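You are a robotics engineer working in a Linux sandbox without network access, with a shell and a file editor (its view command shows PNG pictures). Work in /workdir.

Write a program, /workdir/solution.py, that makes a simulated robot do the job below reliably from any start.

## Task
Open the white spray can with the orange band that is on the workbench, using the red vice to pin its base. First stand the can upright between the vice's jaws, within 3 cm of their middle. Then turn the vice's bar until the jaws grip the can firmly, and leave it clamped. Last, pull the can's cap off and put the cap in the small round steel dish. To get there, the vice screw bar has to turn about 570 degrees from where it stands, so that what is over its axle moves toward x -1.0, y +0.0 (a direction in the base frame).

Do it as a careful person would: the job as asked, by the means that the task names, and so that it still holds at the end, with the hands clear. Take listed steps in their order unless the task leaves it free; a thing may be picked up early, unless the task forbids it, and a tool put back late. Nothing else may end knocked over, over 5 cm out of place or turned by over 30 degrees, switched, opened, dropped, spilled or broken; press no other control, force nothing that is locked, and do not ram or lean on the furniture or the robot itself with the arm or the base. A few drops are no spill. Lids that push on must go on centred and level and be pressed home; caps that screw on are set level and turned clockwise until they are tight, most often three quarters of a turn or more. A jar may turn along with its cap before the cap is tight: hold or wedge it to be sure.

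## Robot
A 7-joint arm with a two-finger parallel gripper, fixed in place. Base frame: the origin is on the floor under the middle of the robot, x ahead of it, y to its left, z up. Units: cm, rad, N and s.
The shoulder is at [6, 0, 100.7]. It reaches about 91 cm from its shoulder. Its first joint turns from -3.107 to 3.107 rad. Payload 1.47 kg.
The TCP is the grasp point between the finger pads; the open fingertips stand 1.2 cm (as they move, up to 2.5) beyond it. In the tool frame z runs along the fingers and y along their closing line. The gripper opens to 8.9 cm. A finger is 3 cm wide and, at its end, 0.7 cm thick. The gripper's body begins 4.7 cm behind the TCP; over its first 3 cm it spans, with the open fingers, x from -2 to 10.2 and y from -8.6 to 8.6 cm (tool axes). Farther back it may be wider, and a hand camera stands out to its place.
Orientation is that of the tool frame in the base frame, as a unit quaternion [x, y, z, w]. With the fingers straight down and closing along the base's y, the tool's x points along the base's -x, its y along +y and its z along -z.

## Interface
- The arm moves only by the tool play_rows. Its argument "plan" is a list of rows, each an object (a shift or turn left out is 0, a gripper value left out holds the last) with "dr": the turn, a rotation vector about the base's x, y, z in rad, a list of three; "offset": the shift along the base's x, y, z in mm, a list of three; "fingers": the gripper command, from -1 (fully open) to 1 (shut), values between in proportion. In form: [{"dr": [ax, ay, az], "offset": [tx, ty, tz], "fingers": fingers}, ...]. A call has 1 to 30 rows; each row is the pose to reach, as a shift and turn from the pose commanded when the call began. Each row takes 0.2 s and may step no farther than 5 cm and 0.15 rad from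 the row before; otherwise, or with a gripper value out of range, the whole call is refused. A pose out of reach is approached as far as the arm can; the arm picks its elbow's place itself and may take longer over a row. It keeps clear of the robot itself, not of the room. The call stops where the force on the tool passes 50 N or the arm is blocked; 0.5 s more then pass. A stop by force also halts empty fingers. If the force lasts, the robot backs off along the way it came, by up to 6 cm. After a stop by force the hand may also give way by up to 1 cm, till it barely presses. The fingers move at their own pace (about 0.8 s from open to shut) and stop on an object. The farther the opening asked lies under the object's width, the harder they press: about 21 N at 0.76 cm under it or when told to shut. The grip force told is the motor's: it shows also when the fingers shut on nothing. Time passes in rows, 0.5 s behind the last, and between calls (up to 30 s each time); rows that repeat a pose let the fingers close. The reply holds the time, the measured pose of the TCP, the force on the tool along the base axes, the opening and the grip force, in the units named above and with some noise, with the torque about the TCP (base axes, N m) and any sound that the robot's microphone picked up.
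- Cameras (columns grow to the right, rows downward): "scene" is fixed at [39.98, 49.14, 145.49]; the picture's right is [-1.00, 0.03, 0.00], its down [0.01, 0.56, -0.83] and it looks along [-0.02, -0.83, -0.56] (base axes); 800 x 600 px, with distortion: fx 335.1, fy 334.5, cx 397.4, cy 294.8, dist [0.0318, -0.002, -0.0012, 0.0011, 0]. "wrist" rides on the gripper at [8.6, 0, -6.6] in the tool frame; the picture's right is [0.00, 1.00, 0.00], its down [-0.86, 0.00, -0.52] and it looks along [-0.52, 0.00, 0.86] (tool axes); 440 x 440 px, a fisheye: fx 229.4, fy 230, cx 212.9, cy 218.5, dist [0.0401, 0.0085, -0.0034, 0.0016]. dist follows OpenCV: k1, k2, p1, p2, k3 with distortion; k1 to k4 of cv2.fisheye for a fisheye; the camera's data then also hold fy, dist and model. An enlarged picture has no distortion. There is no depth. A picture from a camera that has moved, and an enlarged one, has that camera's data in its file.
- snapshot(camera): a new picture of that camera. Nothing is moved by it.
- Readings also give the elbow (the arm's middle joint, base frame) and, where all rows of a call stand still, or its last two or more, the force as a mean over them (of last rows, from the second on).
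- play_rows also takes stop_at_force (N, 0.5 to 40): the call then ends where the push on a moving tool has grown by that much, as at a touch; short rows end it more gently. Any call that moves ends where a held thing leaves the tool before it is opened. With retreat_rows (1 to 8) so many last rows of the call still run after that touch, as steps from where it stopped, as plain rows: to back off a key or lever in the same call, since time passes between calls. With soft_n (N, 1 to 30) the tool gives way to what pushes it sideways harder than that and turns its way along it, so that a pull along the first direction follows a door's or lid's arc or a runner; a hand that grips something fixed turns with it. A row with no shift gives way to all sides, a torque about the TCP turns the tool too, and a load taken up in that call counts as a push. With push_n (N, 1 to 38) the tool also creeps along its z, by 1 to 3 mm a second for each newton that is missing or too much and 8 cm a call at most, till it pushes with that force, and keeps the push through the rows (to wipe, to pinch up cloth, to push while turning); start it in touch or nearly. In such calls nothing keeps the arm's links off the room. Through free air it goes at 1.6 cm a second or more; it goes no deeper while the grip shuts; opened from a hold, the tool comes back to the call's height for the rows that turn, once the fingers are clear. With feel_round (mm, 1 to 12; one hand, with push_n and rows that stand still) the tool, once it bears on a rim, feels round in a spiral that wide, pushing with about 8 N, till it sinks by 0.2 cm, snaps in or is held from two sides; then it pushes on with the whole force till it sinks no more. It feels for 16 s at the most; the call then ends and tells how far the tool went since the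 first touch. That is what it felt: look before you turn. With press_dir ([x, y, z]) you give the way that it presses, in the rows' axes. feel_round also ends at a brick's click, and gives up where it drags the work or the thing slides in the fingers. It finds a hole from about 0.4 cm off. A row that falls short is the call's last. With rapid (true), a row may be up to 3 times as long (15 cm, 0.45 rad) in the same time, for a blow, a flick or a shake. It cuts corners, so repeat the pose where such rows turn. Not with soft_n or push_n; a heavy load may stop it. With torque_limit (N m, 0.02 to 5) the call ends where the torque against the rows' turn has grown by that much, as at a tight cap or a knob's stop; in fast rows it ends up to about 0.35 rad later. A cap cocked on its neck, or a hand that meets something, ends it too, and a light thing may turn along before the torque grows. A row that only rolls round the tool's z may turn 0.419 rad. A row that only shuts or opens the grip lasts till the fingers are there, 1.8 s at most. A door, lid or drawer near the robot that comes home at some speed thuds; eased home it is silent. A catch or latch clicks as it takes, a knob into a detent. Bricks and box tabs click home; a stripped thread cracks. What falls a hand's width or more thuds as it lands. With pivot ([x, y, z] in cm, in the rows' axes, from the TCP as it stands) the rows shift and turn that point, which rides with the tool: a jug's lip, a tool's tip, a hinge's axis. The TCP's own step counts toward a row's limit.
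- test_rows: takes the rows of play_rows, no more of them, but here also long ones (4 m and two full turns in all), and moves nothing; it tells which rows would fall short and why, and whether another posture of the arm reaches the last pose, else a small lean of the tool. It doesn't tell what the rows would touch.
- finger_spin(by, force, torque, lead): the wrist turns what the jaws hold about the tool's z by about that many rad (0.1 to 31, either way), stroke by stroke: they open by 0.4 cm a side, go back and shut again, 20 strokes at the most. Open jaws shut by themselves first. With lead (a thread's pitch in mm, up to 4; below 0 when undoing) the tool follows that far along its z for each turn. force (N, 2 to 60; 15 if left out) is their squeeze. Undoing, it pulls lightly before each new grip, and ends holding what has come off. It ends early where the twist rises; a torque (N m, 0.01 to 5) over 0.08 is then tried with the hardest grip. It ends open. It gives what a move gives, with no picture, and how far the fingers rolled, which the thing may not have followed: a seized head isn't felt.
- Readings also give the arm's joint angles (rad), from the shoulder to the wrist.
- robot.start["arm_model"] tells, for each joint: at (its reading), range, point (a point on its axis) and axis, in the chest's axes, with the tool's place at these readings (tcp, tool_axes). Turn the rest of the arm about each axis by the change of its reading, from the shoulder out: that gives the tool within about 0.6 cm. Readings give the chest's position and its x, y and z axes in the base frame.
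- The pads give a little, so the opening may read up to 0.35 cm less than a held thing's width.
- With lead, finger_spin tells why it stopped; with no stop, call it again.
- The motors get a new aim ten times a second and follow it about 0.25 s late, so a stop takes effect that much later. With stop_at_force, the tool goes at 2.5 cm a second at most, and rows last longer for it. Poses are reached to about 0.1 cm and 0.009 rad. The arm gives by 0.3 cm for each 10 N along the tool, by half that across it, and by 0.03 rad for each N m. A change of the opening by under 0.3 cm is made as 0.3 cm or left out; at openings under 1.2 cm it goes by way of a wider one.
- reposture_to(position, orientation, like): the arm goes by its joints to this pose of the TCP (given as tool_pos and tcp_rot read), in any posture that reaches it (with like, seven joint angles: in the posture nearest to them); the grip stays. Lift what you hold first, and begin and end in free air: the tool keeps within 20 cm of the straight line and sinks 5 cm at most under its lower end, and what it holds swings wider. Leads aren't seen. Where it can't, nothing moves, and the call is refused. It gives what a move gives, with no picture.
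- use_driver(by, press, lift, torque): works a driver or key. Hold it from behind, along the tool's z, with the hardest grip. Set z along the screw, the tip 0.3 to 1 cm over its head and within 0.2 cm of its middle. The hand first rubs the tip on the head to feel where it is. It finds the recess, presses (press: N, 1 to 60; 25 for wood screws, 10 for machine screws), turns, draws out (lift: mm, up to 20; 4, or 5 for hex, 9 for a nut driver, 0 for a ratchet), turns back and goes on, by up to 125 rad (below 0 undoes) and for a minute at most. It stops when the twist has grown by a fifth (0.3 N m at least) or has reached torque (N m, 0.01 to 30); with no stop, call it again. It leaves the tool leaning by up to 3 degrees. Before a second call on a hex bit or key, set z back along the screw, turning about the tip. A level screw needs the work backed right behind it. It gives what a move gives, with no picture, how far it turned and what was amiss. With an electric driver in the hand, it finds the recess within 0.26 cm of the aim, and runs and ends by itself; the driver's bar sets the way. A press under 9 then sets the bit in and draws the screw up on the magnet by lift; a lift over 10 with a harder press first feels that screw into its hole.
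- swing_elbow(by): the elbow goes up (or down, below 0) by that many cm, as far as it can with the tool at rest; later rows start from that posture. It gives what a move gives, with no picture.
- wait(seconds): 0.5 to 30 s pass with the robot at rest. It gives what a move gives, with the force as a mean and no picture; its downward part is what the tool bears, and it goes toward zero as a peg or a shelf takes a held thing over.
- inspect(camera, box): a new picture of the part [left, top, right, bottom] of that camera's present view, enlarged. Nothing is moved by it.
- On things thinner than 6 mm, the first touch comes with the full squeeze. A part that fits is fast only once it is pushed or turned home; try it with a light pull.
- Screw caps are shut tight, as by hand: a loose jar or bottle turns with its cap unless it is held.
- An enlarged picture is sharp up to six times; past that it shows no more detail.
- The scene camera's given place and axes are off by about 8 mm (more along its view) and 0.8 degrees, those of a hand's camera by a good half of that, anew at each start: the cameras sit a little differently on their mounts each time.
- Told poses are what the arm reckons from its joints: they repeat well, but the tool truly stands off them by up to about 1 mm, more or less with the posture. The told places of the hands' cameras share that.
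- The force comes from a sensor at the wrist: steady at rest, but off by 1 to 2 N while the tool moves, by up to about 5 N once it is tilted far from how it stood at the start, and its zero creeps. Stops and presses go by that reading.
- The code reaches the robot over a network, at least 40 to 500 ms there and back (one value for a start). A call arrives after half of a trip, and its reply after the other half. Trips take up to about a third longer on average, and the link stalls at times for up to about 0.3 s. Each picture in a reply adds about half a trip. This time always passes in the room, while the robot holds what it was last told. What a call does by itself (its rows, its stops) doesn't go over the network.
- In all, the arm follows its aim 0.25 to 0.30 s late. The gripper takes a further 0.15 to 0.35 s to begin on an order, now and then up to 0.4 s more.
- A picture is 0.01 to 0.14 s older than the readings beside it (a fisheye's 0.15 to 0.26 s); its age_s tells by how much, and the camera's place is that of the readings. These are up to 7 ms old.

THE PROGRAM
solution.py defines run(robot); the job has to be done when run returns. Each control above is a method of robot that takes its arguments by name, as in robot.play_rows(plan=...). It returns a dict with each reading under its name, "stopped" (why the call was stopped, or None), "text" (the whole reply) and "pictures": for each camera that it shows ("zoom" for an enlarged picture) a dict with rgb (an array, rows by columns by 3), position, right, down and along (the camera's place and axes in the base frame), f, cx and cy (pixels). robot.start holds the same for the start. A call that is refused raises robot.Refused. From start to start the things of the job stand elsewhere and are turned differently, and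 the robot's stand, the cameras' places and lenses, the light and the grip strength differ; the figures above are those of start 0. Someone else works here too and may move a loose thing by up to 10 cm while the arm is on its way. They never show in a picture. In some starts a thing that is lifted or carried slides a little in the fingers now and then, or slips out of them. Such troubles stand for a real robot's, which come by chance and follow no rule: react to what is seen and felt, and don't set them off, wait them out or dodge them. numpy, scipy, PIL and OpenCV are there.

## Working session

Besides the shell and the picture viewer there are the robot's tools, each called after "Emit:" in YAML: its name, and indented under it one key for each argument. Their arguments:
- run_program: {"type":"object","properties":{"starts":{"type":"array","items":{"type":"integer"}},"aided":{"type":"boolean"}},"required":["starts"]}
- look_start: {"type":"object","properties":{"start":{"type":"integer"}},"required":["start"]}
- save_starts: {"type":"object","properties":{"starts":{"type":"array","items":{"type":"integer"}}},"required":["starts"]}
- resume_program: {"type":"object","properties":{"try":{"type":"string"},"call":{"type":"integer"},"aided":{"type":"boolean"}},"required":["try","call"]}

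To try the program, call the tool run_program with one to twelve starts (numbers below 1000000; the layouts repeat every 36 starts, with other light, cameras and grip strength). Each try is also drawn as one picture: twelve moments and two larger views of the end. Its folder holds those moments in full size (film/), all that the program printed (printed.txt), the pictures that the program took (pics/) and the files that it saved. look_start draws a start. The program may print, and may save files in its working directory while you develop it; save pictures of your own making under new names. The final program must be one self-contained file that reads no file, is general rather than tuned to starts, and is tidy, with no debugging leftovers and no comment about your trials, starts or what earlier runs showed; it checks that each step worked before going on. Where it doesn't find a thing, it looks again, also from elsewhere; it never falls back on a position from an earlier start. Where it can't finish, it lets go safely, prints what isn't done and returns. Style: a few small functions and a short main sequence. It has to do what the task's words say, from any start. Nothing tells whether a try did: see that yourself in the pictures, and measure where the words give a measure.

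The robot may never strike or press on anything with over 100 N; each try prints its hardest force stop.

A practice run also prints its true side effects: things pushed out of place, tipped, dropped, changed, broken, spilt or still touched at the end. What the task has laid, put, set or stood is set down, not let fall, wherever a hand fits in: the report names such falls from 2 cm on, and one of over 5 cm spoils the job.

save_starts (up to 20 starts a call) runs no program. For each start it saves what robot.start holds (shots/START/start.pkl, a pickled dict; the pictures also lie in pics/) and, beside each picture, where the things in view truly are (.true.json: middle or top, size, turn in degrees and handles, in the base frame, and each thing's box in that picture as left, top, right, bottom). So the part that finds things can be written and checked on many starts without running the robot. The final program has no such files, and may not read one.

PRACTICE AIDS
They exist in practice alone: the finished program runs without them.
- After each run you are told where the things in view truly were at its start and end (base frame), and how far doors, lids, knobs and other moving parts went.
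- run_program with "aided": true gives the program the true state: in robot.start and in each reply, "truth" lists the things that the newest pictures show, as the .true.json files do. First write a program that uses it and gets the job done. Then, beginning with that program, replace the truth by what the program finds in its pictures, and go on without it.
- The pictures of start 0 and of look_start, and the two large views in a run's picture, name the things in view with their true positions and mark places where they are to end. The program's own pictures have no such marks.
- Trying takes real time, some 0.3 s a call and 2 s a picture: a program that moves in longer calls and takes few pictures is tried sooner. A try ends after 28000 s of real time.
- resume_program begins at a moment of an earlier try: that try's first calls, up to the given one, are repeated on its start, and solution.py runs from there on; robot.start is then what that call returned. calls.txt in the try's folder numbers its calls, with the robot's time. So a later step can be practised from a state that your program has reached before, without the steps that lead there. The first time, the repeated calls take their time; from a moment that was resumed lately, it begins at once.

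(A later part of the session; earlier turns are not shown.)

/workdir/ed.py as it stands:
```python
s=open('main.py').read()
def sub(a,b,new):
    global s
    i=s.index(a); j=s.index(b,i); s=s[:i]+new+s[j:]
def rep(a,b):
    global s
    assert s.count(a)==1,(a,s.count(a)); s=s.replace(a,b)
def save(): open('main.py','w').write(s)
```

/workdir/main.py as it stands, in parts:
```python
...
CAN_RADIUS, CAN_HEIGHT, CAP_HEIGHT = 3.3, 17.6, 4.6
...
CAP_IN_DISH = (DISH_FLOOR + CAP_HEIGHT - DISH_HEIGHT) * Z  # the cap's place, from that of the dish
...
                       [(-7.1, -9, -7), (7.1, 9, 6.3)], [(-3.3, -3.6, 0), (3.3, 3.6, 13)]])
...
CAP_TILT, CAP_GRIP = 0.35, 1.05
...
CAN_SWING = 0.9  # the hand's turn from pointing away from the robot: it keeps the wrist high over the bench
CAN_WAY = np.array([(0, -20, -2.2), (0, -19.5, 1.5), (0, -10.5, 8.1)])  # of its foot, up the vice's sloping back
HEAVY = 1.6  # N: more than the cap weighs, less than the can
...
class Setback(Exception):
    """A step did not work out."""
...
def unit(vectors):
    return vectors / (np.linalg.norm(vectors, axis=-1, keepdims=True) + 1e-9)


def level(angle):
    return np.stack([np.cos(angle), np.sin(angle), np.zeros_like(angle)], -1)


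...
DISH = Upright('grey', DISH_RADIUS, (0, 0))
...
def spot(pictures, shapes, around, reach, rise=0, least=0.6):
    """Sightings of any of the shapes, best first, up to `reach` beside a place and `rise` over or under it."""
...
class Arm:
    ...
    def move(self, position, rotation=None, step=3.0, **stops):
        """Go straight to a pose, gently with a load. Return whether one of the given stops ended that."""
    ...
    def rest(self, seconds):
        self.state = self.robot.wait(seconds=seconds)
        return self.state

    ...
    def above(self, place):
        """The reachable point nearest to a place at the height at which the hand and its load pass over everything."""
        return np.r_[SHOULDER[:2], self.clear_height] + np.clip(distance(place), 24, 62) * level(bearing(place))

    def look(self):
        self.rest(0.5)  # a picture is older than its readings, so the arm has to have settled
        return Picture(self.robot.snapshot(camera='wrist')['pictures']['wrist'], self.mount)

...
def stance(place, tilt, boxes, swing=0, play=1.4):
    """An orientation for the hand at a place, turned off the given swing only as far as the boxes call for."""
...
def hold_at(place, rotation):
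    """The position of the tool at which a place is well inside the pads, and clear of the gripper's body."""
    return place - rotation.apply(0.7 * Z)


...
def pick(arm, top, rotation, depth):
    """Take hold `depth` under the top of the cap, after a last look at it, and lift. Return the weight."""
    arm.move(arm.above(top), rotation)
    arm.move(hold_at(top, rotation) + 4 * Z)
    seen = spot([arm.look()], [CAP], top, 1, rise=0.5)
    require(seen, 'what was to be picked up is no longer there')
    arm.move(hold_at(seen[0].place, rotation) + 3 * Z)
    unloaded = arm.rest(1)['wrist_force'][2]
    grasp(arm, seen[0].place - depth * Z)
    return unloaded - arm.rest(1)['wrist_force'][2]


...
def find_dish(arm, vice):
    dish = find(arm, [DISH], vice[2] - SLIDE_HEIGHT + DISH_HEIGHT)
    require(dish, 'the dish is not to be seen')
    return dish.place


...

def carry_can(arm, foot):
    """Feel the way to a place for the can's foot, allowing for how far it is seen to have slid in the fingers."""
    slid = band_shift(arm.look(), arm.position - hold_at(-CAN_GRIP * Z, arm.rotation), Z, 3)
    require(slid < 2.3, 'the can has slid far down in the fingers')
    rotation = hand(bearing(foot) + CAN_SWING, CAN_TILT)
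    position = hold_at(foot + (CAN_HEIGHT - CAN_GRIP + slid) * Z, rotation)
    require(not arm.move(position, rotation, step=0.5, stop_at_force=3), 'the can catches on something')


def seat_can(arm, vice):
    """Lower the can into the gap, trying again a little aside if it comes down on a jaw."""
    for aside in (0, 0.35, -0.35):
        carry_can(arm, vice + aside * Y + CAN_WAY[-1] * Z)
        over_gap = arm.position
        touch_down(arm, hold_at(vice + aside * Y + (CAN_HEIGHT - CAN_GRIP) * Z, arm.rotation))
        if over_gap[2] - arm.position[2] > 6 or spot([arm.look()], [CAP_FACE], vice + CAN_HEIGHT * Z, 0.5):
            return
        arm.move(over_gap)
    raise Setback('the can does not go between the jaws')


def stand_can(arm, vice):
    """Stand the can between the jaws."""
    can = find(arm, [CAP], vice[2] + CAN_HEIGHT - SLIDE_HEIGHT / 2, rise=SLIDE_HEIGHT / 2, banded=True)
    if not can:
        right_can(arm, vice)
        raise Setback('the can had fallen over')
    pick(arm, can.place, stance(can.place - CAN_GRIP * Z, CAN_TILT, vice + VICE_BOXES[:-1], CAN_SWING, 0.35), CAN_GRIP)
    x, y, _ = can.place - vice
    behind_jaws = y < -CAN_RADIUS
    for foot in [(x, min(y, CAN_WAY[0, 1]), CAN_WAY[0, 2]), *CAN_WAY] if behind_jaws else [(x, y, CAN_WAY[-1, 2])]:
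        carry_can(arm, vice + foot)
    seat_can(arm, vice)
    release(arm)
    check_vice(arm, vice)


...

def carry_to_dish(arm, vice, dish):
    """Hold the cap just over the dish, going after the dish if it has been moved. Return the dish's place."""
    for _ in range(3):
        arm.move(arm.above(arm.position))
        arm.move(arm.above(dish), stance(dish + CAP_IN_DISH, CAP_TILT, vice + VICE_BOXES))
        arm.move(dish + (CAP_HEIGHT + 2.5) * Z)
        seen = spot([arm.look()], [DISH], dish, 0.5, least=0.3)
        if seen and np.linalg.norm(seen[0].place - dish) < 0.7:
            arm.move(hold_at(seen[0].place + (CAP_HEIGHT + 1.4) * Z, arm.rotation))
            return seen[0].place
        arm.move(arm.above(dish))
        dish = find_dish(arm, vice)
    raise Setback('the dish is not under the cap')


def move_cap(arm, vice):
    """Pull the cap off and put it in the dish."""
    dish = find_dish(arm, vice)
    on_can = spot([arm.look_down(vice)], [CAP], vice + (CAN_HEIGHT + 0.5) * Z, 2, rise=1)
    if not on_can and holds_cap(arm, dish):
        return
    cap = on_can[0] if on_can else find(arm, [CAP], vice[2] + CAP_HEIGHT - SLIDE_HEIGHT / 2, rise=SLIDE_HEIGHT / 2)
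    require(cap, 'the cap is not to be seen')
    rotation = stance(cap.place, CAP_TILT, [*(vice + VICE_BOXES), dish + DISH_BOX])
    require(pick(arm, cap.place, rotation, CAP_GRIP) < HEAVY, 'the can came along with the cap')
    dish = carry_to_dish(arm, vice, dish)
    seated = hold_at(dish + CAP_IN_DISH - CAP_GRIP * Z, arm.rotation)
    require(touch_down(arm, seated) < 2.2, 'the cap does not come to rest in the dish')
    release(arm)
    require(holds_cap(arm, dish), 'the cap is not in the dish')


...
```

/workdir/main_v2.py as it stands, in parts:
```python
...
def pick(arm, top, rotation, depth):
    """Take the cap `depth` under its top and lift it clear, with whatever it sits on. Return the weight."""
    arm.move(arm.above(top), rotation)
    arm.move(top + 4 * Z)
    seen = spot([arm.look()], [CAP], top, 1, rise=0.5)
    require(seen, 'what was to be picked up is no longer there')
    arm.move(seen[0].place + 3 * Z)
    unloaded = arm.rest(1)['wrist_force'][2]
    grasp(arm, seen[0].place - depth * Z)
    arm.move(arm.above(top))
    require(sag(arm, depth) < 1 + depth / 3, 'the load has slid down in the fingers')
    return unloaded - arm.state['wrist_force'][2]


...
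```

```bash
cd /workdir && python3 - <<'E'
from ed import *
rep("return unloaded - arm.rest(1)['wrist_force'][2]","return unloaded - arm.state['wrist_force'][2]")
sub("CAN_WAY = ","HEAVY = ","OVER_BENCH, OVER_JAWS = -2.2, 8.1  # heights of the carried can's foot, from the slide\n")
sub("def carry_can(","def carry_can(",'''def can_way(x, y):
    """Places for the can's foot, from that of the vice: low over the bench, and then up the vice's sloping back."""
    if y > -CAN_RADIUS:
        return [(x, y, OVER_JAWS)]
    way = [(0, -20, OVER_BENCH), (0, -19.5, 1.5), (0, -10.5, OVER_JAWS)]
    return way if y < -20 else [(x, -20, OVER_BENCH), *way]


''')
rep("vice + aside * Y + CAN_WAY[-1] * Z","vice + [0, aside, OVER_JAWS]")
rep("hold_at(vice + aside * Y + (CAN_HEIGHT - CAN_GRIP) * Z, arm.rotation)","hold_at(vice + [0, aside, CAN_HEIGHT - CAN_GRIP], arm.rotation)")
sub("    x, y, _ = can.place - vice","        carry_can(arm, vice + foot)","    for foot in can_way(*(can.place - vice)[:2]):\n")
sub("def carry_to_dish(","def move_cap(",'''def carry_to_dish(arm, vice, dish):
    """Bring the cap down beside the vice and on over the dish, even if that has been moved. Return the dish's place."""
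    for _ in range(3):
        hover = dish + (CAP_HEIGHT + 2.5) * Z
        back = (vice - dish) * [1, 1, 0]
        beside_vice = hover + max(0, np.linalg.norm(back) - 24) * unit(back)
        arm.move(arm.above(arm.position))
        arm.move(arm.above(beside_vice), stance(dish + CAP_IN_DISH, CAP_TILT, vice + VICE_BOXES))
        arm.move(beside_vice)
        arm.move(hover)
        seen = spot([arm.look()], [DISH], dish, 0.5, least=0.3)
        if seen and np.linalg.norm(seen[0].place - dish) < 0.7:
            arm.move(hold_at(seen[0].place + (CAP_HEIGHT + 1.4) * Z, arm.rotation))
            return seen[0].place
        arm.move(arm.above(dish))
        dish = find_dish(arm, vice)
    raise Setback('the dish is not under the cap')


''')
save()
E
cat > fakemove.py <<'E'

_find, _seen = find, set()
def find(arm, shapes, *a, **k):
    r = _find(arm, shapes, *a, **k)
    if r and shapes[0].colour not in _seen:
        _seen.add(shapes[0].colour)
        rng = np.random.default_rng(int(abs(r.place[0]) * 1000)); d = rng.uniform(2, 10) * level(rng.uniform(-3, -0.3))
        print('faked', shapes[0].colour, d); r = r._replace(place=r.place + d)
    return r
E
cat main.py devwrap.py fakemove.py > solution.py; python3 -c "import solution"
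```

```text
(no output)
```

Emit:
run_program:
  starts: [115,128,131,122]
  aided: true

```text
start 115: the program ran to its end; ended at 326 s after 173 calls; force stops 0; side effects: none; picture: runs/021_start115/film.png
truly, at the start (base frame, cm): brake cleaner can middle [50.4, -29.1, 96.1], turned 92.0 degrees; vice jaw middle [52.0, -2.8, 95.0], slid to 7.2 (shut 0.0, open 8.0); vice screw bar middle [52.0, 4.7, 92.6], turned to 4320.0 degrees (shut 0.0, open 200.0); sample dish middle [37.1, -18.1, 89.1], turned -53.0 degrees
truly, at the end (base frame, cm): brake cleaner can middle [52.0, -6.7, 102.3], turned 117.0 degrees; vice jaw middle [52.0, -3.7, 95.0], slid to 6.26 (shut 0.0, open 8.0); vice screw bar middle [52.0, 3.8, 92.6], turned to 3754.0 degrees (shut 0.0, open 200.0); sample dish middle [37.1, -18.1, 89.1], turned -53.0 degrees; lid middle [37.2, -18.2, 90.7], turned 95.0 degrees
truly, parts that move: vice jaw slides from 0 (shut) to 80 (open) mm: 72 at the start, 62.6 to 72 on the way, 62.6 at the end; vice screw bar turns from 0 (shut) to 200 (open) degrees: 4320 at the start, 3754 to 4320 on the way, 3754 at the end; keys drawer slides from 0 (shut) to 408 (open) mm: 0 at the start, 0 to 0 on the way, 0 at the end; springs drawer slides from 0 (shut) to 408 (open) mm: 0 at the start, 0 to 0 on the way, 0 at the end
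faked white [ 6.61 -7.42  0.  ]
stand_can: what was to be picked up is no longer there
faked grey [ 3.22 -1.17  0.  ]
Done: the can is clamped in the vice and its cap is in the dish.

start 128: the program ran to its end; ended at 354 s after 192 calls; force stops 0; side effects: none; picture: runs/021_start128/film.png
truly, at the start (base frame, cm): brake cleaner can middle [52.0, -38.0, 96.1], turned 0.0 degrees; vice jaw middle [52.0, -2.8, 95.0], slid to 7.2 (shut 0.0, open 8.0); vice screw bar middle [52.0, 4.7, 92.6], turned to 4320.0 degrees (shut 0.0, open 200.0); sample dish middle [34.0, -25.1, 89.1], turned 179.0 degrees; lid middle [52.0, -38.0, 103.3], turned 0.0 degrees
truly, at the end (base frame, cm): brake cleaner can middle [51.9, -6.7, 102.3], turned 27.0 degrees; vice jaw middle [52.0, -3.7, 95.0], slid to 6.26 (shut 0.0, open 8.0); vice screw bar middle [52.0, 3.8, 92.6], turned to 3753.3 degrees (shut 0.0, open 200.0); sample dish middle [34.0, -25.1, 89.1], turned 179.0 degrees; lid middle [34.1, -25.2, 90.7], turned -7.0 degrees
truly, parts that move: vice jaw slides from 0 (shut) to 80 (open) mm: 72 at the start, 62.6 to 72 on the way, 62.6 at the end; vice screw bar turns from 0 (shut) to 200 (open) degrees: 4320 at the start, 3753.3 to 4320 on the way, 3753.3 at the end; keys drawer slides from 0 (shut) to 408 (open) mm: 0 at the start, 0 to 0 on the way, 0 at the end; springs drawer slides from 0 (shut) to 408 (open) mm: 0 at the start, 0 to 0 on the way, 0 at the end
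faked white [-1.32 -2.54  0.  ]
stand_can: what was to be picked up is no longer there
faked grey [-4.27 -7.28  0.  ]
Done: the can is clamped in the vice and its cap is in the dish.

start 131: the program ran to its end; ended at 1205 s after 794 calls; force stops 0; side effects: none; picture: runs/021_start131/film.png
truly, at the start (base frame, cm): brake cleaner can middle [52.0, -43.0, 96.1], turned 0.0 degrees; vice jaw middle [52.0, -7.8, 95.0], slid to 7.2 (shut 0.0, open 8.0); vice screw bar middle [52.0, -0.3, 92.6], turned to 4320.0 degrees (shut 0.0, open 200.0); sample dish middle [42.1, -53.0, 89.1], turned 96.0 degrees
truly, at the end (base frame, cm): brake cleaner can middle [51.9, -11.7, 102.3], turned 27.0 degrees; vice jaw middle [52.0, -8.7, 95.0], slid to 6.26 (shut 0.0, open 8.0); vice screw bar middle [52.0, -1.2, 92.6], turned to 3753.1 degrees (shut 0.0, open 200.0); sample dish middle [42.0, -53.2, 89.1], turned 96.0 degrees
truly, parts that move: vice jaw slides from 0 (shut) to 80 (open) mm: 72 at the start, 62.6 to 72 on the way, 62.6 at the end; vice screw bar turns from 0 (shut) to 200 (open) degrees: 4320 at the start, 3753.1 to 4320 on the way, 3753.1 at the end; keys drawer slides from 0 (shut) to 408 (open) mm: 0 at the start, 0 to 0 on the way, 0 at the end; springs drawer slides from 0 (shut) to 408 (open) mm: 0 at the start, 0 to 0 on the way, 0 at the end
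faked white [ 2.48 -5.16  0.  ]
stand_can: what was to be picked up is no longer there
faked grey [-4.73 -2.16  0.  ]
move_cap: stopped in row 5: the held thing left the tool; the commanded pose is now the measured one
move_cap: stopped in row 6: the held thing left the tool; the commanded pose is now the measured one
move_cap: stopped in row 14: the held thing left the tool; the commanded pose is now the measured one
move_cap: the cap is not to be seen
move_cap: the cap is not to be seen
move_cap: the cap is not to be seen
move_cap: the cap is not to be seen
move_cap: the cap is not to be seen
Not done: Pull the cap off and put it in the dish.

start 122: the program ran to its end; ended at 350 s after 206 calls; force stops 0; side effects: none; picture: runs/021_start122/film.png
truly, at the start (base frame, cm): brake cleaner can middle [47.0, -38.0, 96.1], turned 0.0 degrees; vice jaw middle [47.0, -2.8, 95.0], slid to 7.2 (shut 0.0, open 8.0); vice screw bar middle [47.0, 4.7, 92.6], turned to 4320.0 degrees (shut 0.0, open 200.0); sample dish middle [40.8, -26.8, 89.1], turned -51.0 degrees
truly, at the end (base frame, cm): brake cleaner can middle [47.0, -6.7, 102.3], turned 27.0 degrees; vice jaw middle [47.0, -3.7, 95.0], slid to 6.26 (shut 0.0, open 8.0); vice screw bar middle [47.0, 3.8, 92.6], turned to 3753.4 degrees (shut 0.0, open 200.0); sample dish middle [39.7, -26.2, 89.1], turned -53.0 degrees; lid middle [39.8, -26.0, 90.7], turned -60.0 degrees
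truly, parts that move: vice jaw slides from 0 (shut) to 80 (open) mm: 72 at the start, 62.6 to 72 on the way, 62.6 at the end; vice screw bar turns from 0 (shut) to 200 (open) degrees: 4320 at the start, 3753.4 to 4320 on the way, 3753.4 at the end; keys drawer slides from 0 (shut) to 408 (open) mm: 0 at the start, 0 to 0 on the way, 0 at the end; springs drawer slides from 0 (shut) to 408 (open) mm: 0 at the start, 0 to 0 on the way, 0 at the end
faked white [ 1.54 -1.44  0.  ]
stand_can: the can has slid far down in the fingers
faked grey [ 2.13 -1.89  0.  ]
Done: the can is clamped in the vice and its cap is in the dish.
```

```bash
cd /workdir && cat main.py
```

```text
"""Stand the spray can in the vice, clamp it, pull its cap off and put the cap in the steel dish.

Lengths are in cm and angles in rad, in the base frame. Things are found by fitting their outlines to
pictures of the wrist camera. The place of a round thing is the middle of its top. The place of the vice
is the middle of its open gap, on the slide on which the can is to stand; its screw runs along y.
"""
from collections import namedtuple
from contextlib import suppress
from dataclasses import dataclass

import cv2
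import numpy as np
from scipy.ndimage import distance_transform_edt, gaussian_filter1d, map_coordinates
from scipy.optimize import least_squares
from scipy.spatial.transform import Rotation

X, Y, Z = np.eye(3)

# The robot
SHOULDER = np.array([6, 0, 100.7])
CAMERA, CAMERA_VIEW = np.array([8.6, 0, -6.6]), np.array([-0.52, 0, 0.86])  # in the tool frame
MOUNT_SPREAD = np.array([0.5] * 3 + [0.008] * 3)  # how far the camera is apt to sit off its told pose
GRIPPER_CORNERS = [(x, side * y, z) for side in (-1, 0, 1) for x, y, z in (
    (-1.5, 5.2, 2), (1.5, 5.2, 2), (0, 8, -2), (-2, 8.6, -4.7), (10.2, 3, -4.7), (-5, 5, -12), (-5, 5, -18))]
WRIST_END = 2.85

# The things
CAN_RADIUS, CAN_HEIGHT, CAP_HEIGHT = 3.3, 17.6, 4.6
BAND_TOP = 4.95  # where the orange band begins, under the top of the cap
DISH_RADIUS, DISH_HEIGHT, DISH_FLOOR = 4.5, 2.3, 0.4
CAP_IN_DISH = (DISH_FLOOR + CAP_HEIGHT - DISH_HEIGHT) * Z  # the cap's place, from that of the dish
SLIDE_HEIGHT = 6.2  # over the bench
HUB = np.array([0, 11.1, -1.6])  # the middle of the bar, from the place of the vice
SCREW_LEAD = 0.6 / (2 * np.pi)
VICE_BOXES = np.array([[(-8.5, -15.8, -7), (8.5, 0, -4.5)], [(-4, -15.2, -7), (4, 0, 3)],
                       [(-7.1, -9, -7), (7.1, 9, 6.3)], [(-3.3, -3.6, 0), (3.3, 3.6, 13)]])
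DISH_BOX = np.array([(-4, -4, -3), (4, 4, 0)])

# The way of working
CAN_TILT, CAN_GRIP = 1.37, 8.0  # the hand's lean, and how far under the top the fingers take hold
CAP_TILT, CAP_GRIP = 0.35, 1.05
LYING_TILT, LYING_GRIP = 0.3, 5.5
CAN_SWING = 0.9  # the hand's turn from pointing away from the robot: it keeps the wrist high over the bench
OVER_BENCH, OVER_JAWS = -2.2, 8.1  # heights of the carried can's foot, from the slide
HEAVY = 1.6  # N: more than the cap weighs, less than the can
TIGHT = 2.5  # N m on the bar
TRIES = 8


class Setback(Exception):
    """A step did not work out."""


def require(condition, trouble):
    if not condition:
        raise Setback(trouble)


def unit(vectors):
    return vectors / (np.linalg.norm(vectors, axis=-1, keepdims=True) + 1e-9)


def level(angle):
    return np.stack([np.cos(angle), np.sin(angle), np.zeros_like(angle)], -1)


def bearing(place):
    return np.arctan2(place[1] - SHOULDER[1], place[0] - SHOULDER[0])


def distance(places):
    return np.linalg.norm((places - SHOULDER)[..., :2], axis=-1)


def hand(heading, tilt):
    """The tool's orientation with the camera toward `heading` and the fingers leaning that way from straight down."""
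    return Rotation.from_euler('ZYX', [heading, -tilt, np.pi])


# ------------------------------------------------------------------------------------------------ seeing

class Picture:
    """A picture of the wrist camera; `mount` is the camera's shift and turn off its told pose."""

    def __init__(self, data, mount):
        self.data, self.mount, self.eye = data, mount, np.array(data['position'])
        r, g, b = cv2.split(cv2.GaussianBlur(np.float32(data['rgb']), (0, 0), 0.7) + 8)
        self.layers = {'red': (r - g) / 50, 'white': np.log(b) / 0.3, 'grey': np.log(b / r) / 0.2}

    def pixels(self, points, mount):
        data = self.data
        seen = (points - self.eye) @ np.transpose([data['right'], data['down'], data['along']]) - mount[:3]
        seen -= np.cross(mount[3:], seen)
        angle = np.arctan2(np.hypot(seen[..., :1], seen[..., 1:2]), seen[..., 2:])
        angle *= np.polyval([*data['dist'][::-1], 1], angle ** 2)
        return unit(seen[..., :2]) * angle * [data['f'], data['fy']] + [data['cx'], data['cy']]

    def sample(self, colour, points):
        """How much of a colour shows at these points, on a scale on which a clear edge is a step of 1."""
        pixels = self.pixels(points, self.mount)
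        return map_coordinates(self.layers[colour], [pixels[..., 1], pixels[..., 0]], order=1, cval=np.nan)

    def contrast(self, colour, points, outward):
        step = self.sample(colour, points - outward) - self.sample(colour, points + outward)
        return np.clip(np.nan_to_num(step), 0, 1)


@dataclass
class Casting:
    """A red, mirror-symmetric part. Each edge of one half is: start, end, way out of the red, number of points."""
    edges: list
    colour = 'red'

    def outline(self, places, eye):
        points = np.vstack([np.linspace(start, end, count) for start, end, _, count in self.edges])
        normals = np.vstack([[outward] * count for _, _, outward, count in self.edges])
        points, normals = (np.vstack([half, half * [-1, 1, 1]]) for half in (points, normals))
        return places[..., None, :] + points, normals


@dataclass
class Upright:
    """A standing cylinder whose outline runs along two rims, which lie so far under its top."""
    colour: str
    radius: float
    rims: tuple
    axis = Z

    def outline(self, places, eye):
        normals = level(np.linspace(0, 2 * np.pi, 48, endpoint=False))
        depth = np.where((eye - places) @ normals.T < self.radius, *self.rims)
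        return places[..., None, :] + self.radius * normals - depth[..., None] * Z, normals


@dataclass
class Lying:
    """The can on its side, with its cap toward `axis`: its top, the edge of its band, its foot and its two sides."""
    axis: np.ndarray
    colour = 'grey'

    def outline(self, places, eye):
        arc = CAN_RADIUS * round_axis(self.axis, eye - places, np.linspace(-1, 1, 10))
        sides = round_axis(self.axis, eye - places, np.repeat([-np.pi / 2, np.pi / 2], 12))
        points = [-np.sign((eye - places) @ self.axis)[..., None, None] * 0.9 * arc,
                  arc - BAND_TOP * self.axis, arc - (CAN_HEIGHT - 0.1) * self.axis,
                  CAN_RADIUS * sides - np.outer(np.tile(np.r_[1:4:3j, 8:17:9j], 2), self.axis)]
        normals = [np.broadcast_to(way * self.axis, arc.shape) for way in (1, -1, -1)] + [sides]
        return places[..., None, :] + np.concatenate(points, -2), np.concatenate(normals, -2)


MOVING_JAW = Casting([
    ((0.5, 4.46, 6.22), (6.4, 4.46, 6.22), -Y, 7), ((7.06, 4.9, 6.22), (7.06, 5.5, 6.22), X, 3),
    ((4.8, 6.18, 6.22), (6.4, 6.18, 6.22), Y, 3), ((2.0, 9.12, 1.0), (2.8, 9.12, 1.0), Y, 2)])
VICE = Casting(MOVING_JAW.edges + [
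    ((0.5, -4.46, 6.22), (6.4, -4.46, 6.22), Y, 7), ((7.06, -5.5, 6.22), (7.06, -4.9, 6.22), X, 3),
    ((6.0, -6.18, 6.22), (6.4, -6.18, 6.22), -Y, 2), ((0.5, -15.15, 0.3), (3.0, -15.15, 0.3), -Y, 3),
    ((8.47, -13.3, -5.0), (8.47, -10.5, -5.0), X, 4), ((5.0, -15.73, -5.0), (6.0, -15.73, -5.0), -Y, 2)])
CAP = Upright('white', CAN_RADIUS, (0.7, 4.7))
CAP_FACE = Upright('white', 3.2, (0.4, 0.4))
LYING_CANS = [Lying(axis) for axis in level(np.radians(np.arange(0, 360, 5)))]
DISH = Upright('grey', DISH_RADIUS, (0, 0))

Sighting = namedtuple('Sighting', 'share place shape')


def round_axis(axis, views, angles):
    """Directions square to an axis, at these angles round it from the side that is in view."""
    side = unit(np.cross(axis, views))[..., None, :]
    return np.sin(angles)[:, None] * side + np.cos(angles)[:, None] * np.cross(side, axis)


def band_shift(picture, top, axis, contrast):
    """How far the orange band shows under its place on a can with this top and axis; infinite if not at all."""
    near_side = top + CAN_RADIUS * round_axis(axis, picture.eye - top, np.linspace(-0.6, 0.6, 9))
    shifts = np.arange(-1.5, 4, 0.05)
    grey = picture.sample('grey', near_side[:, None] - np.outer(BAND_TOP + shifts, axis))
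    orange = np.median(grey[:, :1] - np.minimum.accumulate(grey, axis=1), axis=0) > contrast
    return min(shifts[orange], default=np.inf)


def find_edges(picture, shape, place, reach):
    """The outline's points and normals, and how far along each normal the picture shows an edge (nan for none)."""
    points, normals = shape.outline(place, picture.eye)
    shifts = np.arange(-reach, reach, 0.02)
    profiles = picture.sample(shape.colour, points[:, None] + shifts[:, None] * normals[:, None])
    shift = shifts[np.nan_to_num(gaussian_filter1d(profiles, 3, order=1, mode='nearest')).argmin(1)]
    clear = picture.contrast(shape.colour, points + shift[:, None] * normals, 0.35 * normals) > 0.5
    return points, normals, np.where(clear, shift, np.nan)


def match(picture, shape, place):
    """The share of the outline that the picture shows at this place."""
    tolerance = 0.1 + 0.005 * np.linalg.norm(place - picture.eye)
    return np.mean(abs(find_edges(picture, shape, place, 2 * tolerance)[2]) < tolerance)


def edge_misses(picture, shape, place, reach):
    """A function of place and mount: by how many pixels the outline misses the edges seen near this place."""
    points, normals, shifts = find_edges(picture, shape, place, reach)
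    points, normals, shifts = (part[np.isfinite(shifts)] for part in (points, normals, shifts))
    edge = points + shifts[:, None] * normals
    pixels = picture.pixels(edge, picture.mount)
    across = unit(picture.pixels(edge + 0.1 * np.cross(normals, Z), picture.mount) - pixels)[:, ::-1] * [1, -1]
    return lambda trial, mount: np.sum((picture.pixels(points - place + trial, mount) - pixels) * across, 1)


def fit(pictures, shape, place, unknowns, reaches=(0.8, 0.5, 0.4)):
    """Lay the outline on the edges by varying the first `unknowns` of x, y, z and the six numbers of the mount."""
    for reach in reaches:
        values = np.r_[place, pictures[0].mount]
        views = [edge_misses(picture, shape, place, reach) for picture in pictures]

        def residuals(free):
            trial, mount = np.split(np.r_[free, values[unknowns:]], [3])
            return np.concatenate([misses(trial, mount) for misses in views] + [0.5 * mount / MOUNT_SPREAD])

        values[:unknowns] = least_squares(residuals, values[:unknowns], loss='cauchy', f_scale=2 * reach,
                                          x_scale=np.r_[1, 1, 1, MOUNT_SPREAD][:unknowns]).x
        place = values[:3]
        for picture in pictures:
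            picture.mount = values[3:]
    return place


def likely_places(pictures, shape, grid, least):
    """Up to six places of the grid, well apart, at which the outline has most contrast."""
    scores = np.zeros(len(grid))
    for picture in pictures:
        for first in range(0, len(grid), 1000):
            points, normals = (part[..., ::2, :] for part in shape.outline(grid[first:first + 1000], picture.eye))
            scores[first:first + 1000] += picture.contrast(shape.colour, points, 0.6 * normals).mean(1) / len(pictures)
    places = []
    while scores.max() > least and len(places) < 6:
        places.append(grid[scores.argmax()])
        scores[np.linalg.norm(grid - places[-1], axis=1) < 2.5] = 0
    return places


def spot(pictures, shapes, around, reach, rise=0, least=0.6):
    """Sightings of any of the shapes, best first, up to `reach` beside a place and `rise` over or under it."""
    span = np.arange(-reach, reach + 0.1, 0.5)
    heights = np.linspace(-rise, rise, 2 * int(np.ceil(rise / 2)) + 1)
    grid = around + np.stack(np.meshgrid(span, span, heights), -1).reshape(-1, 3)
    found = []
    for shape in shapes:
        for guess in likely_places(pictures, shape, grid, 0.7 * least):
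            place = fit(pictures, shape, guess, 3 if rise else 2)
            share = min(match(picture, shape, place) for picture in pictures)
            if share >= least and np.all(abs(place - around) < np.add([reach, reach, rise], 1)):
                found.append(Sighting(share, place, shape))
    distinct = []
    for seen in sorted(found, key=lambda seen: -seen.share):
        if all(np.linalg.norm(seen.place - better.place) > 2 for better in distinct):
            distinct.append(seen)
    return distinct


# ------------------------------------------------------------------------------------------------ moving

class Arm:
    """The robot, its latest readings, and what the program has learnt about it."""

    def __init__(self, robot):
        self.robot, self.state = robot, robot.start
        self.mount = np.zeros(6)
        self.clear_height = SHOULDER[2] + 25
        self.gripping, self.refuge = False, None  # the refuge is a pose at which the load can be put down

    @property
    def position(self):
        return np.array(self.state['tool_pos'], float)

    @property
    def rotation(self):
        return Rotation.from_quat(self.state['tcp_rot'])

    @property
    def wrist(self):
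        return self.state['joint angles'][6]

    @property
    def holding(self):
        return self.gripping and self.state['grip_width'] > 4

    def glide(self, shift, turn, count, **stops):
        """Shift and turn the tool in `count` even rows. Return whether one of the given stops ended that."""
        count = max(1, int(np.ceil(count)))
        for done in range(0, count, 30):
            plan = [{'offset': (10 * shift * row / count).tolist(), 'dr': (turn * row / count).tolist()}
                    for row in range(1, min(30, count - done) + 1)]
            self.state = self.robot.play_rows(plan=plan, **stops)
            if self.state['stopped']:
                require(stops and 'left the tool' not in self.state['stopped'], self.state['stopped'])
                return True
        return False

    def move(self, position, rotation=None, step=3.0, **stops):
        """Go straight to a pose, gently with a load. Return whether one of the given stops ended that."""
        held, shift = self.holding, position - self.position
        turn = np.zeros(3) if rotation is None else (rotation * self.rotation.inv()).as_rotvec()
        step = min(step, 1.5) if held else step
        stopped = self.glide(shift, turn, max(np.linalg.norm(shift) / step, np.linalg.norm(turn) / 0.12), **stops)
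        require(self.holding or not held, 'the held thing left the tool')
        require(stopped or np.linalg.norm(position - self.position) < 1, 'a pose is out of reach')
        return stopped

    def roll(self, angle, step, lead=0.0, **stops):
        """Turn about the tool's z, advancing by `lead` for each radian."""
        turn = self.rotation.apply(Z) * angle
        return self.glide(lead * turn, turn, abs(angle) / step, **stops)

    def fingers(self, command):
        self.state = self.robot.play_rows(plan=[{'fingers': command}])
        self.gripping = command > 0

    def rest(self, seconds):
        self.state = self.robot.wait(seconds=seconds)
        return self.state

    def unfold(self):
        """Take an easy posture over the bench, with the elbow up and the wrist in the middle of its range."""
< truncated lines 323-333 >
...rist'], self.mount)

    def look_down(self, place, aside=0):
        if abs(self.state['joint angles'][2]) > 0.5 and not self.holding:  # the elbow has wandered aside
            self.unfold()
        rotation = hand(bearing(place), CAP_TILT)
        self.move(self.above(place + rotation.apply(aside * Y - CAMERA)), rotation)
        return self.look()

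    def look_from_both_sides(self, place):
        return [self.look_down(place, aside) for aside in (-12, 12)]

    def look_at(self, place, away, rotation):
        self.move(place - rotation.apply(CAMERA + away * CAMERA_VIEW), rotation)
        return self.look()


def stance(place, tilt, boxes, swing=0, play=1.4):
    """An orientation for the hand at a place, turned off the given swing only as far as the boxes call for."""
    def cost(turn):
        corners = place + hand(bearing(place) + swing + turn, tilt).apply(GRIPPER_CORNERS)
        rooms = [np.maximum(low - corners, corners - high).max(1).min() for low, high in boxes]
        return abs(turn) - 2 * np.minimum(rooms, 1.5).sum()

    return hand(bearing(place) + swing + min(np.linspace(-play, play, 15), key=cost), tilt)


def hold_at(place, rotation):
    """The position of the tool at which a place is well inside the pads, and clear of the gripper's body."""
    return place - rotation.apply(0.7 * Z)


def grasp(arm, place):
    """Feel the way down to a place in the can or cap, take hold of it and pull it straight up."""
    position = hold_at(place, arm.rotation)
    require(not arm.move(position, stop_at_force=5), 'the fingers met something on the way down')
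    arm.refuge = position, arm.rotation
    arm.fingers(1)
    require(arm.holding and abs(arm.state['grip_width'] - 2 * CAN_RADIUS) < 0.45, 'the fingers missed their hold')
    width = arm.state['grip_width']
    require(not arm.move(position + 4 * Z, step=0.4, stop_at_force=40), 'what is held does not come free')
    require(arm.state['grip_width'] > width - 0.25, 'the load hangs by its edge')


def pick(arm, top, rotation, depth):
    """Take hold `depth` under the top of the cap, after a last look at it, and lift. Return the weight."""
    arm.move(arm.above(top), rotation)
    arm.move(hold_at(top, rotation) + 4 * Z)
    seen = spot([arm.look()], [CAP], top, 1, rise=0.5)
    require(seen, 'what was to be picked up is no longer there')
    arm.move(hold_at(seen[0].place, rotation) + 3 * Z)
    unloaded = arm.rest(1)['wrist_force'][2]
    grasp(arm, seen[0].place - depth * Z)
    return unloaded - arm.state['wrist_force'][2]


def touch_down(arm, position):
    """Lower the load until it bears on something. Return how far over the given position the tool is then."""
    require(arm.move(position - 1.2 * Z, step=0.3, stop_at_force=3.5), 'the load finds nothing to stand on')
    return arm.position[2] - position[2]


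def release(arm):
    """Open the fingers a little, draw them off upward, and open them fully."""
    arm.fingers(-0.75 if arm.holding else -1)
    lift = np.clip(arm.clear_height - arm.position[2], 0, 12)
    arm.glide(lift * Z, np.zeros(3), lift)
    arm.fingers(-1)
    arm.move(arm.above(arm.position), hand(arm.rotation.as_euler('ZYX')[0], CAP_TILT))


def let_go(arm):
    """Put what is held down at the last safe place that it has passed, and get the open hand clear."""
    arm.rest(1)
    if arm.holding:
        position, rotation = arm.refuge
        height = max(arm.position[2], position[2] + 4) + 2.5
        with suppress(Setback):
            arm.move(np.r_[arm.position[:2], height])
            arm.move(np.r_[position[:2], height], rotation, stop_at_force=5)
            touch_down(arm, position)
    release(arm)


# ----------------------------------------------------------------------------------------------- finding

def survey(arm, shapes, height, rise):
    """Look down from one spot after another, and yield the places at which one of the shapes seems to be."""
    for angle in (-0.6, -1.0, -0.15):
        for radius in (50, 68, 34):
            picture = arm.look_down(SHOULDER + radius * level(angle))
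            sightings = spot([picture], shapes, np.r_[picture.eye[:2], height], 35, rise, least=0.55)
            yield from [seen.place for seen in sightings if distance(seen.place) > 26][:2]


def find(arm, shapes, height, rise=0, banded=False):
    """Search for a thing whose top is at this height, and make sure of it from close by. None if it is not seen."""
    for guess in survey(arm, shapes, height, rise):
        pictures = arm.look_from_both_sides(guess)
        for seen in spot(pictures, shapes, guess, 6, rise):
            if not banded or any(band_shift(picture, seen.place, seen.shape.axis, 1.3) < 1.3 for picture in pictures):
                return seen
    return None


def find_vice(arm):
    """Search for the vice. Views of it from all round give its place and how the camera sits on its mount."""
    arm.unfold()
    for guess in survey(arm, [VICE], SHOULDER[2] - 8, 8):
        pictures = [arm.look_at(guess + 5 * Z, 24, hand(heading, tilt))
                    for heading, tilt in ((-1.4, 0.54), (0, -0.05), (1.4, 0.54), (0, 0.54))]
        vice = fit(pictures, VICE, guess, 9, reaches=(2, 1, 0.5, 0.4))
        if np.mean([match(picture, VICE, vice) for picture in pictures]) > 0.75:
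            arm.mount, arm.clear_height = pictures[0].mount, vice[2] + CAN_HEIGHT + 7.5
            arm.move(arm.above(arm.position))
            return vice
    raise Setback('the vice is not to be seen')


def find_dish(arm, vice):
    dish = find(arm, [DISH], vice[2] - SLIDE_HEIGHT + DISH_HEIGHT)
    require(dish, 'the dish is not to be seen')
    return dish.place


def bare_spot(arm, bench):
    """The middle of the largest bare patch of the bench at an easy distance from the robot."""
    picture = arm.look_down(SHOULDER + 53 * level(-0.7))
    grid = np.r_[picture.eye[:2], bench] + np.stack(np.mgrid[-30:31, -30:31, :1], -1)[:, :, 0]
    tint = picture.sample('grey', grid)
    room = distance_transform_edt(abs(tint - np.median(tint[15:-15, 15:-15])) < 0.8)
    return grid.reshape(-1, 3)[np.argmax(room * (abs(distance(grid) - 53) < 3))]


def check_vice(arm, vice):
    """Make sure that the can stands upright in the middle of the jaws. Return how far these have closed."""
    pictures = [arm.look_down(vice)]
    require(spot(pictures, [CAP], vice + CAN_HEIGHT * Z, 1, rise=0.5), 'the can does not stand in the vice')
    jaw = spot(pictures, [MOVING_JAW], vice, 2, least=0.4)
    require(jaw, 'the moving jaw is not to be seen')
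    return vice[1] - jaw[0].place[1]


def holds_cap(arm, dish):
    """Whether the dish is still at its place, with the cap in it."""
    pictures = arm.look_from_both_sides(dish)
    return (spot(pictures, [CAP_FACE, CAP], dish + CAP_IN_DISH, 0.5, least=0.55)
            and spot(pictures, [DISH], dish, 0.5, least=0.3))


# ----------------------------------------------------------------------------------------------- the job

def fetch_can(arm, can, place):
    """Lay a lying can down at a nearer place, with the hand leaning outward so as to reach far."""
    middle = can.place - CAN_HEIGHT / 2 * can.shape.axis
    hold = min((middle + along * can.shape.axis for along in (-4, 0, 4)), key=distance)
    outward = can.shape.axis * np.copysign(1, can.shape.axis @ level(bearing(hold)))
    lean = Rotation.from_rotvec(LYING_TILT * level(bearing(hold) - np.pi / 2))
    rotation = lean * hand(np.arctan2(outward[1], outward[0]), 0)
    arm.move(arm.above(hold), rotation)
    arm.move(hold_at(hold, rotation) + 8 * Z)
    grasp(arm, hold)
    laid = hold_at(hold - middle + place + CAN_RADIUS * Z, rotation)
    arm.move(laid + 9 * Z)
    touch_down(arm, laid)
    release(arm)


def right_can(arm, vice):
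    """Stand a can that has fallen over back on the bench."""
    bench = vice[2] - SLIDE_HEIGHT
    for _ in range(3):
        can = find(arm, LYING_CANS, bench + CAN_RADIUS, banded=True)
        require(can, 'the can is not to be seen')
        place = bare_spot(arm, bench)
        hold = can.place - LYING_GRIP * can.shape.axis
        if distance(hold) < 60:
            break
        fetch_can(arm, can, place)
    rotation = hand(np.arctan2(can.shape.axis[1], can.shape.axis[0]), -LYING_TILT)
    arm.move(hold_at(hold, rotation) + 9 * Z, rotation)
    grasp(arm, hold)
    arm.move(place + 19 * Z)
    arm.roll(-arm.wrist, 0.12)
    arm.move(place + 19 * Z, hand(bearing(place), np.pi / 2 - LYING_TILT))
    touch_down(arm, place + (CAN_HEIGHT - LYING_GRIP) * Z)
    release(arm)


def can_way(x, y):
    """Places for the can's foot, from that of the vice: low over the bench, and then up the vice's sloping back."""
    if y > -CAN_RADIUS:
        return [(x, y, OVER_JAWS)]
    way = [(0, -20, OVER_BENCH), (0, -19.5, 1.5), (0, -10.5, OVER_JAWS)]
    return way if y < -20 else [(x, -20, OVER_BENCH), *way]


def carry_can(arm, foot):
    """Feel the way to a place for the can's foot, allowing for how far it is seen to have slid in the fingers."""
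    slid = band_shift(arm.look(), arm.position - hold_at(-CAN_GRIP * Z, arm.rotation), Z, 3)
    require(slid < 2.3, 'the can has slid far down in the fingers')
    rotation = hand(bearing(foot) + CAN_SWING, CAN_TILT)
    position = hold_at(foot + (CAN_HEIGHT - CAN_GRIP + slid) * Z, rotation)
    require(not arm.move(position, rotation, step=0.5, stop_at_force=3), 'the can catches on something')


def seat_can(arm, vice):
    """Lower the can into the gap, trying again a little aside if it comes down on a jaw."""
    for aside in (0, 0.35, -0.35):
        carry_can(arm, vice + [0, aside, OVER_JAWS])
        over_gap = arm.position
        touch_down(arm, hold_at(vice + [0, aside, CAN_HEIGHT - CAN_GRIP], arm.rotation))
        if over_gap[2] - arm.position[2] > 6 or spot([arm.look()], [CAP_FACE], vice + CAN_HEIGHT * Z, 0.5):
            return
        arm.move(over_gap)
    raise Setback('the can does not go between the jaws')


def stand_can(arm, vice):
    """Stand the can between the jaws."""
    can = find(arm, [CAP], vice[2] + CAN_HEIGHT - SLIDE_HEIGHT / 2, rise=SLIDE_HEIGHT / 2, banded=True)
    if not can:
        right_can(arm, vice)
        raise Setback('the can had fallen over')
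    pick(arm, can.place, stance(can.place - CAN_GRIP * Z, CAN_TILT, vice + VICE_BOXES[:-1], CAN_SWING, 0.35), CAN_GRIP)
    for foot in can_way(*(can.place - vice)[:2]):
        carry_can(arm, vice + foot)
    seat_can(arm, vice)
    release(arm)
    check_vice(arm, vice)


def fork_bar(arm, hub):
    """Wind the wrist back by half a turn and slide the open fingers over the bar, one on each side of the hub."""
    for angle in (-np.pi, np.pi / 2):
        arm.move(hub + 4.5 * Y)
        arm.roll(angle, 0.4)
        if not arm.move(hub + 0.3 * Y, stop_at_force=5):
            return
    raise Setback('the fingers do not get round the bar')


def drive_bar(arm):
    """Turn the bar as far as the wrist goes, in small steps once it resists. Return whether it is tight."""
    idle, resists = arm.state['ft_torque'][1], False
    while arm.wrist < WRIST_END - 0.05:
        if not resists:
            resists = arm.roll(WRIST_END - arm.wrist, 0.08, SCREW_LEAD, torque_limit=0.6)
        elif arm.state['ft_torque'][1] - idle > TIGHT and arm.rest(3)['ft_torque'][1] - idle > 0.9 * TIGHT:
            return True
        else:
            arm.roll(0.035, 0.02)
    return False


def tighten(arm, hub):
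    for stroke in range(5):
        fork_bar(arm, hub - stroke * np.pi * SCREW_LEAD * Y)
        tight = drive_bar(arm)
        arm.roll(-1.1, 0.2)  # off the bar, into the middle of the fork's free play
        if tight:
            return
    raise Setback('the bar does not get tight')


def clamp_can(arm, vice):
    """Turn the bar until the jaws grip the can."""
    hub = vice + HUB - check_vice(arm, vice) * Y
    before_hub, facing = hub + 14 * Y, hand(-np.pi / 2, np.pi / 2)
    overhead = arm.above(before_hub), hand(-1.0, 0.6)
    arm.move(*overhead)
    arm.move(before_hub, facing)
    wrist = arm.wrist
    try:
        arm.roll(-np.pi / 2, 0.4)
        tighten(arm, hub)
    finally:
        arm.move(before_hub)
        arm.roll(wrist - arm.wrist, 0.4)
        arm.move(*overhead)
        arm.unfold()
    require(check_vice(arm, vice) > 0.5, 'the jaws have not closed on the can')


def carry_to_dish(arm, vice, dish):
    """Bring the cap down beside the vice and on over the dish, even if that has been moved. Return the dish's place."""
    for _ in range(3):
        hover = dish + (CAP_HEIGHT + 2.5) * Z
        back = (vice - dish) * [1, 1, 0]
        beside_vice = hover + max(0, np.linalg.norm(back) - 24) * unit(back)
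        arm.move(arm.above(arm.position))
        arm.move(arm.above(beside_vice), stance(dish + CAP_IN_DISH, CAP_TILT, vice + VICE_BOXES))
        arm.move(beside_vice)
        arm.move(hover)
        seen = spot([arm.look()], [DISH], dish, 0.5, least=0.3)
        if seen and np.linalg.norm(seen[0].place - dish) < 0.7:
            arm.move(hold_at(seen[0].place + (CAP_HEIGHT + 1.4) * Z, arm.rotation))
            return seen[0].place
        arm.move(arm.above(dish))
        dish = find_dish(arm, vice)
    raise Setback('the dish is not under the cap')


def move_cap(arm, vice):
    """Pull the cap off and put it in the dish."""
    dish = find_dish(arm, vice)
    on_can = spot([arm.look_down(vice)], [CAP], vice + (CAN_HEIGHT + 0.5) * Z, 2, rise=1)
    if not on_can and holds_cap(arm, dish):
        return
    cap = on_can[0] if on_can else find(arm, [CAP], vice[2] + CAP_HEIGHT - SLIDE_HEIGHT / 2, rise=SLIDE_HEIGHT / 2)
    require(cap, 'the cap is not to be seen')
    rotation = stance(cap.place, CAP_TILT, [*(vice + VICE_BOXES), dish + DISH_BOX])
    require(pick(arm, cap.place, rotation, CAP_GRIP) < HEAVY, 'the can came along with the cap')
    dish = carry_to_dish(arm, vice, dish)
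    seated = hold_at(dish + CAP_IN_DISH - CAP_GRIP * Z, arm.rotation)
    require(touch_down(arm, seated) < 2.2, 'the cap does not come to rest in the dish')
    release(arm)
    require(holds_cap(arm, dish), 'the cap is not in the dish')


def persist(step, arm, *known):
    """Do a step, beginning it afresh after each setback."""
    for attempt in range(TRIES):
        try:
            if attempt:
                let_go(arm)
            return step(arm, *known)
        except (Setback, arm.robot.Refused) as trouble:
            print(f'{step.__name__}: {trouble}')
    raise Setback(f'gave up after {TRIES} attempts')


def run(robot):
    arm, steps = Arm(robot), [stand_can, clamp_can, move_cap]
    try:
        vice = persist(find_vice, arm)
        while steps:
            persist(steps[0], arm, vice)
            steps.pop(0)
        print('Done: the can is clamped in the vice and its cap is in the dish.')
    except Setback:
        with suppress(Setback, robot.Refused):
            let_go(arm)
        print('Not done:', *(step.__doc__ for step in steps))
```

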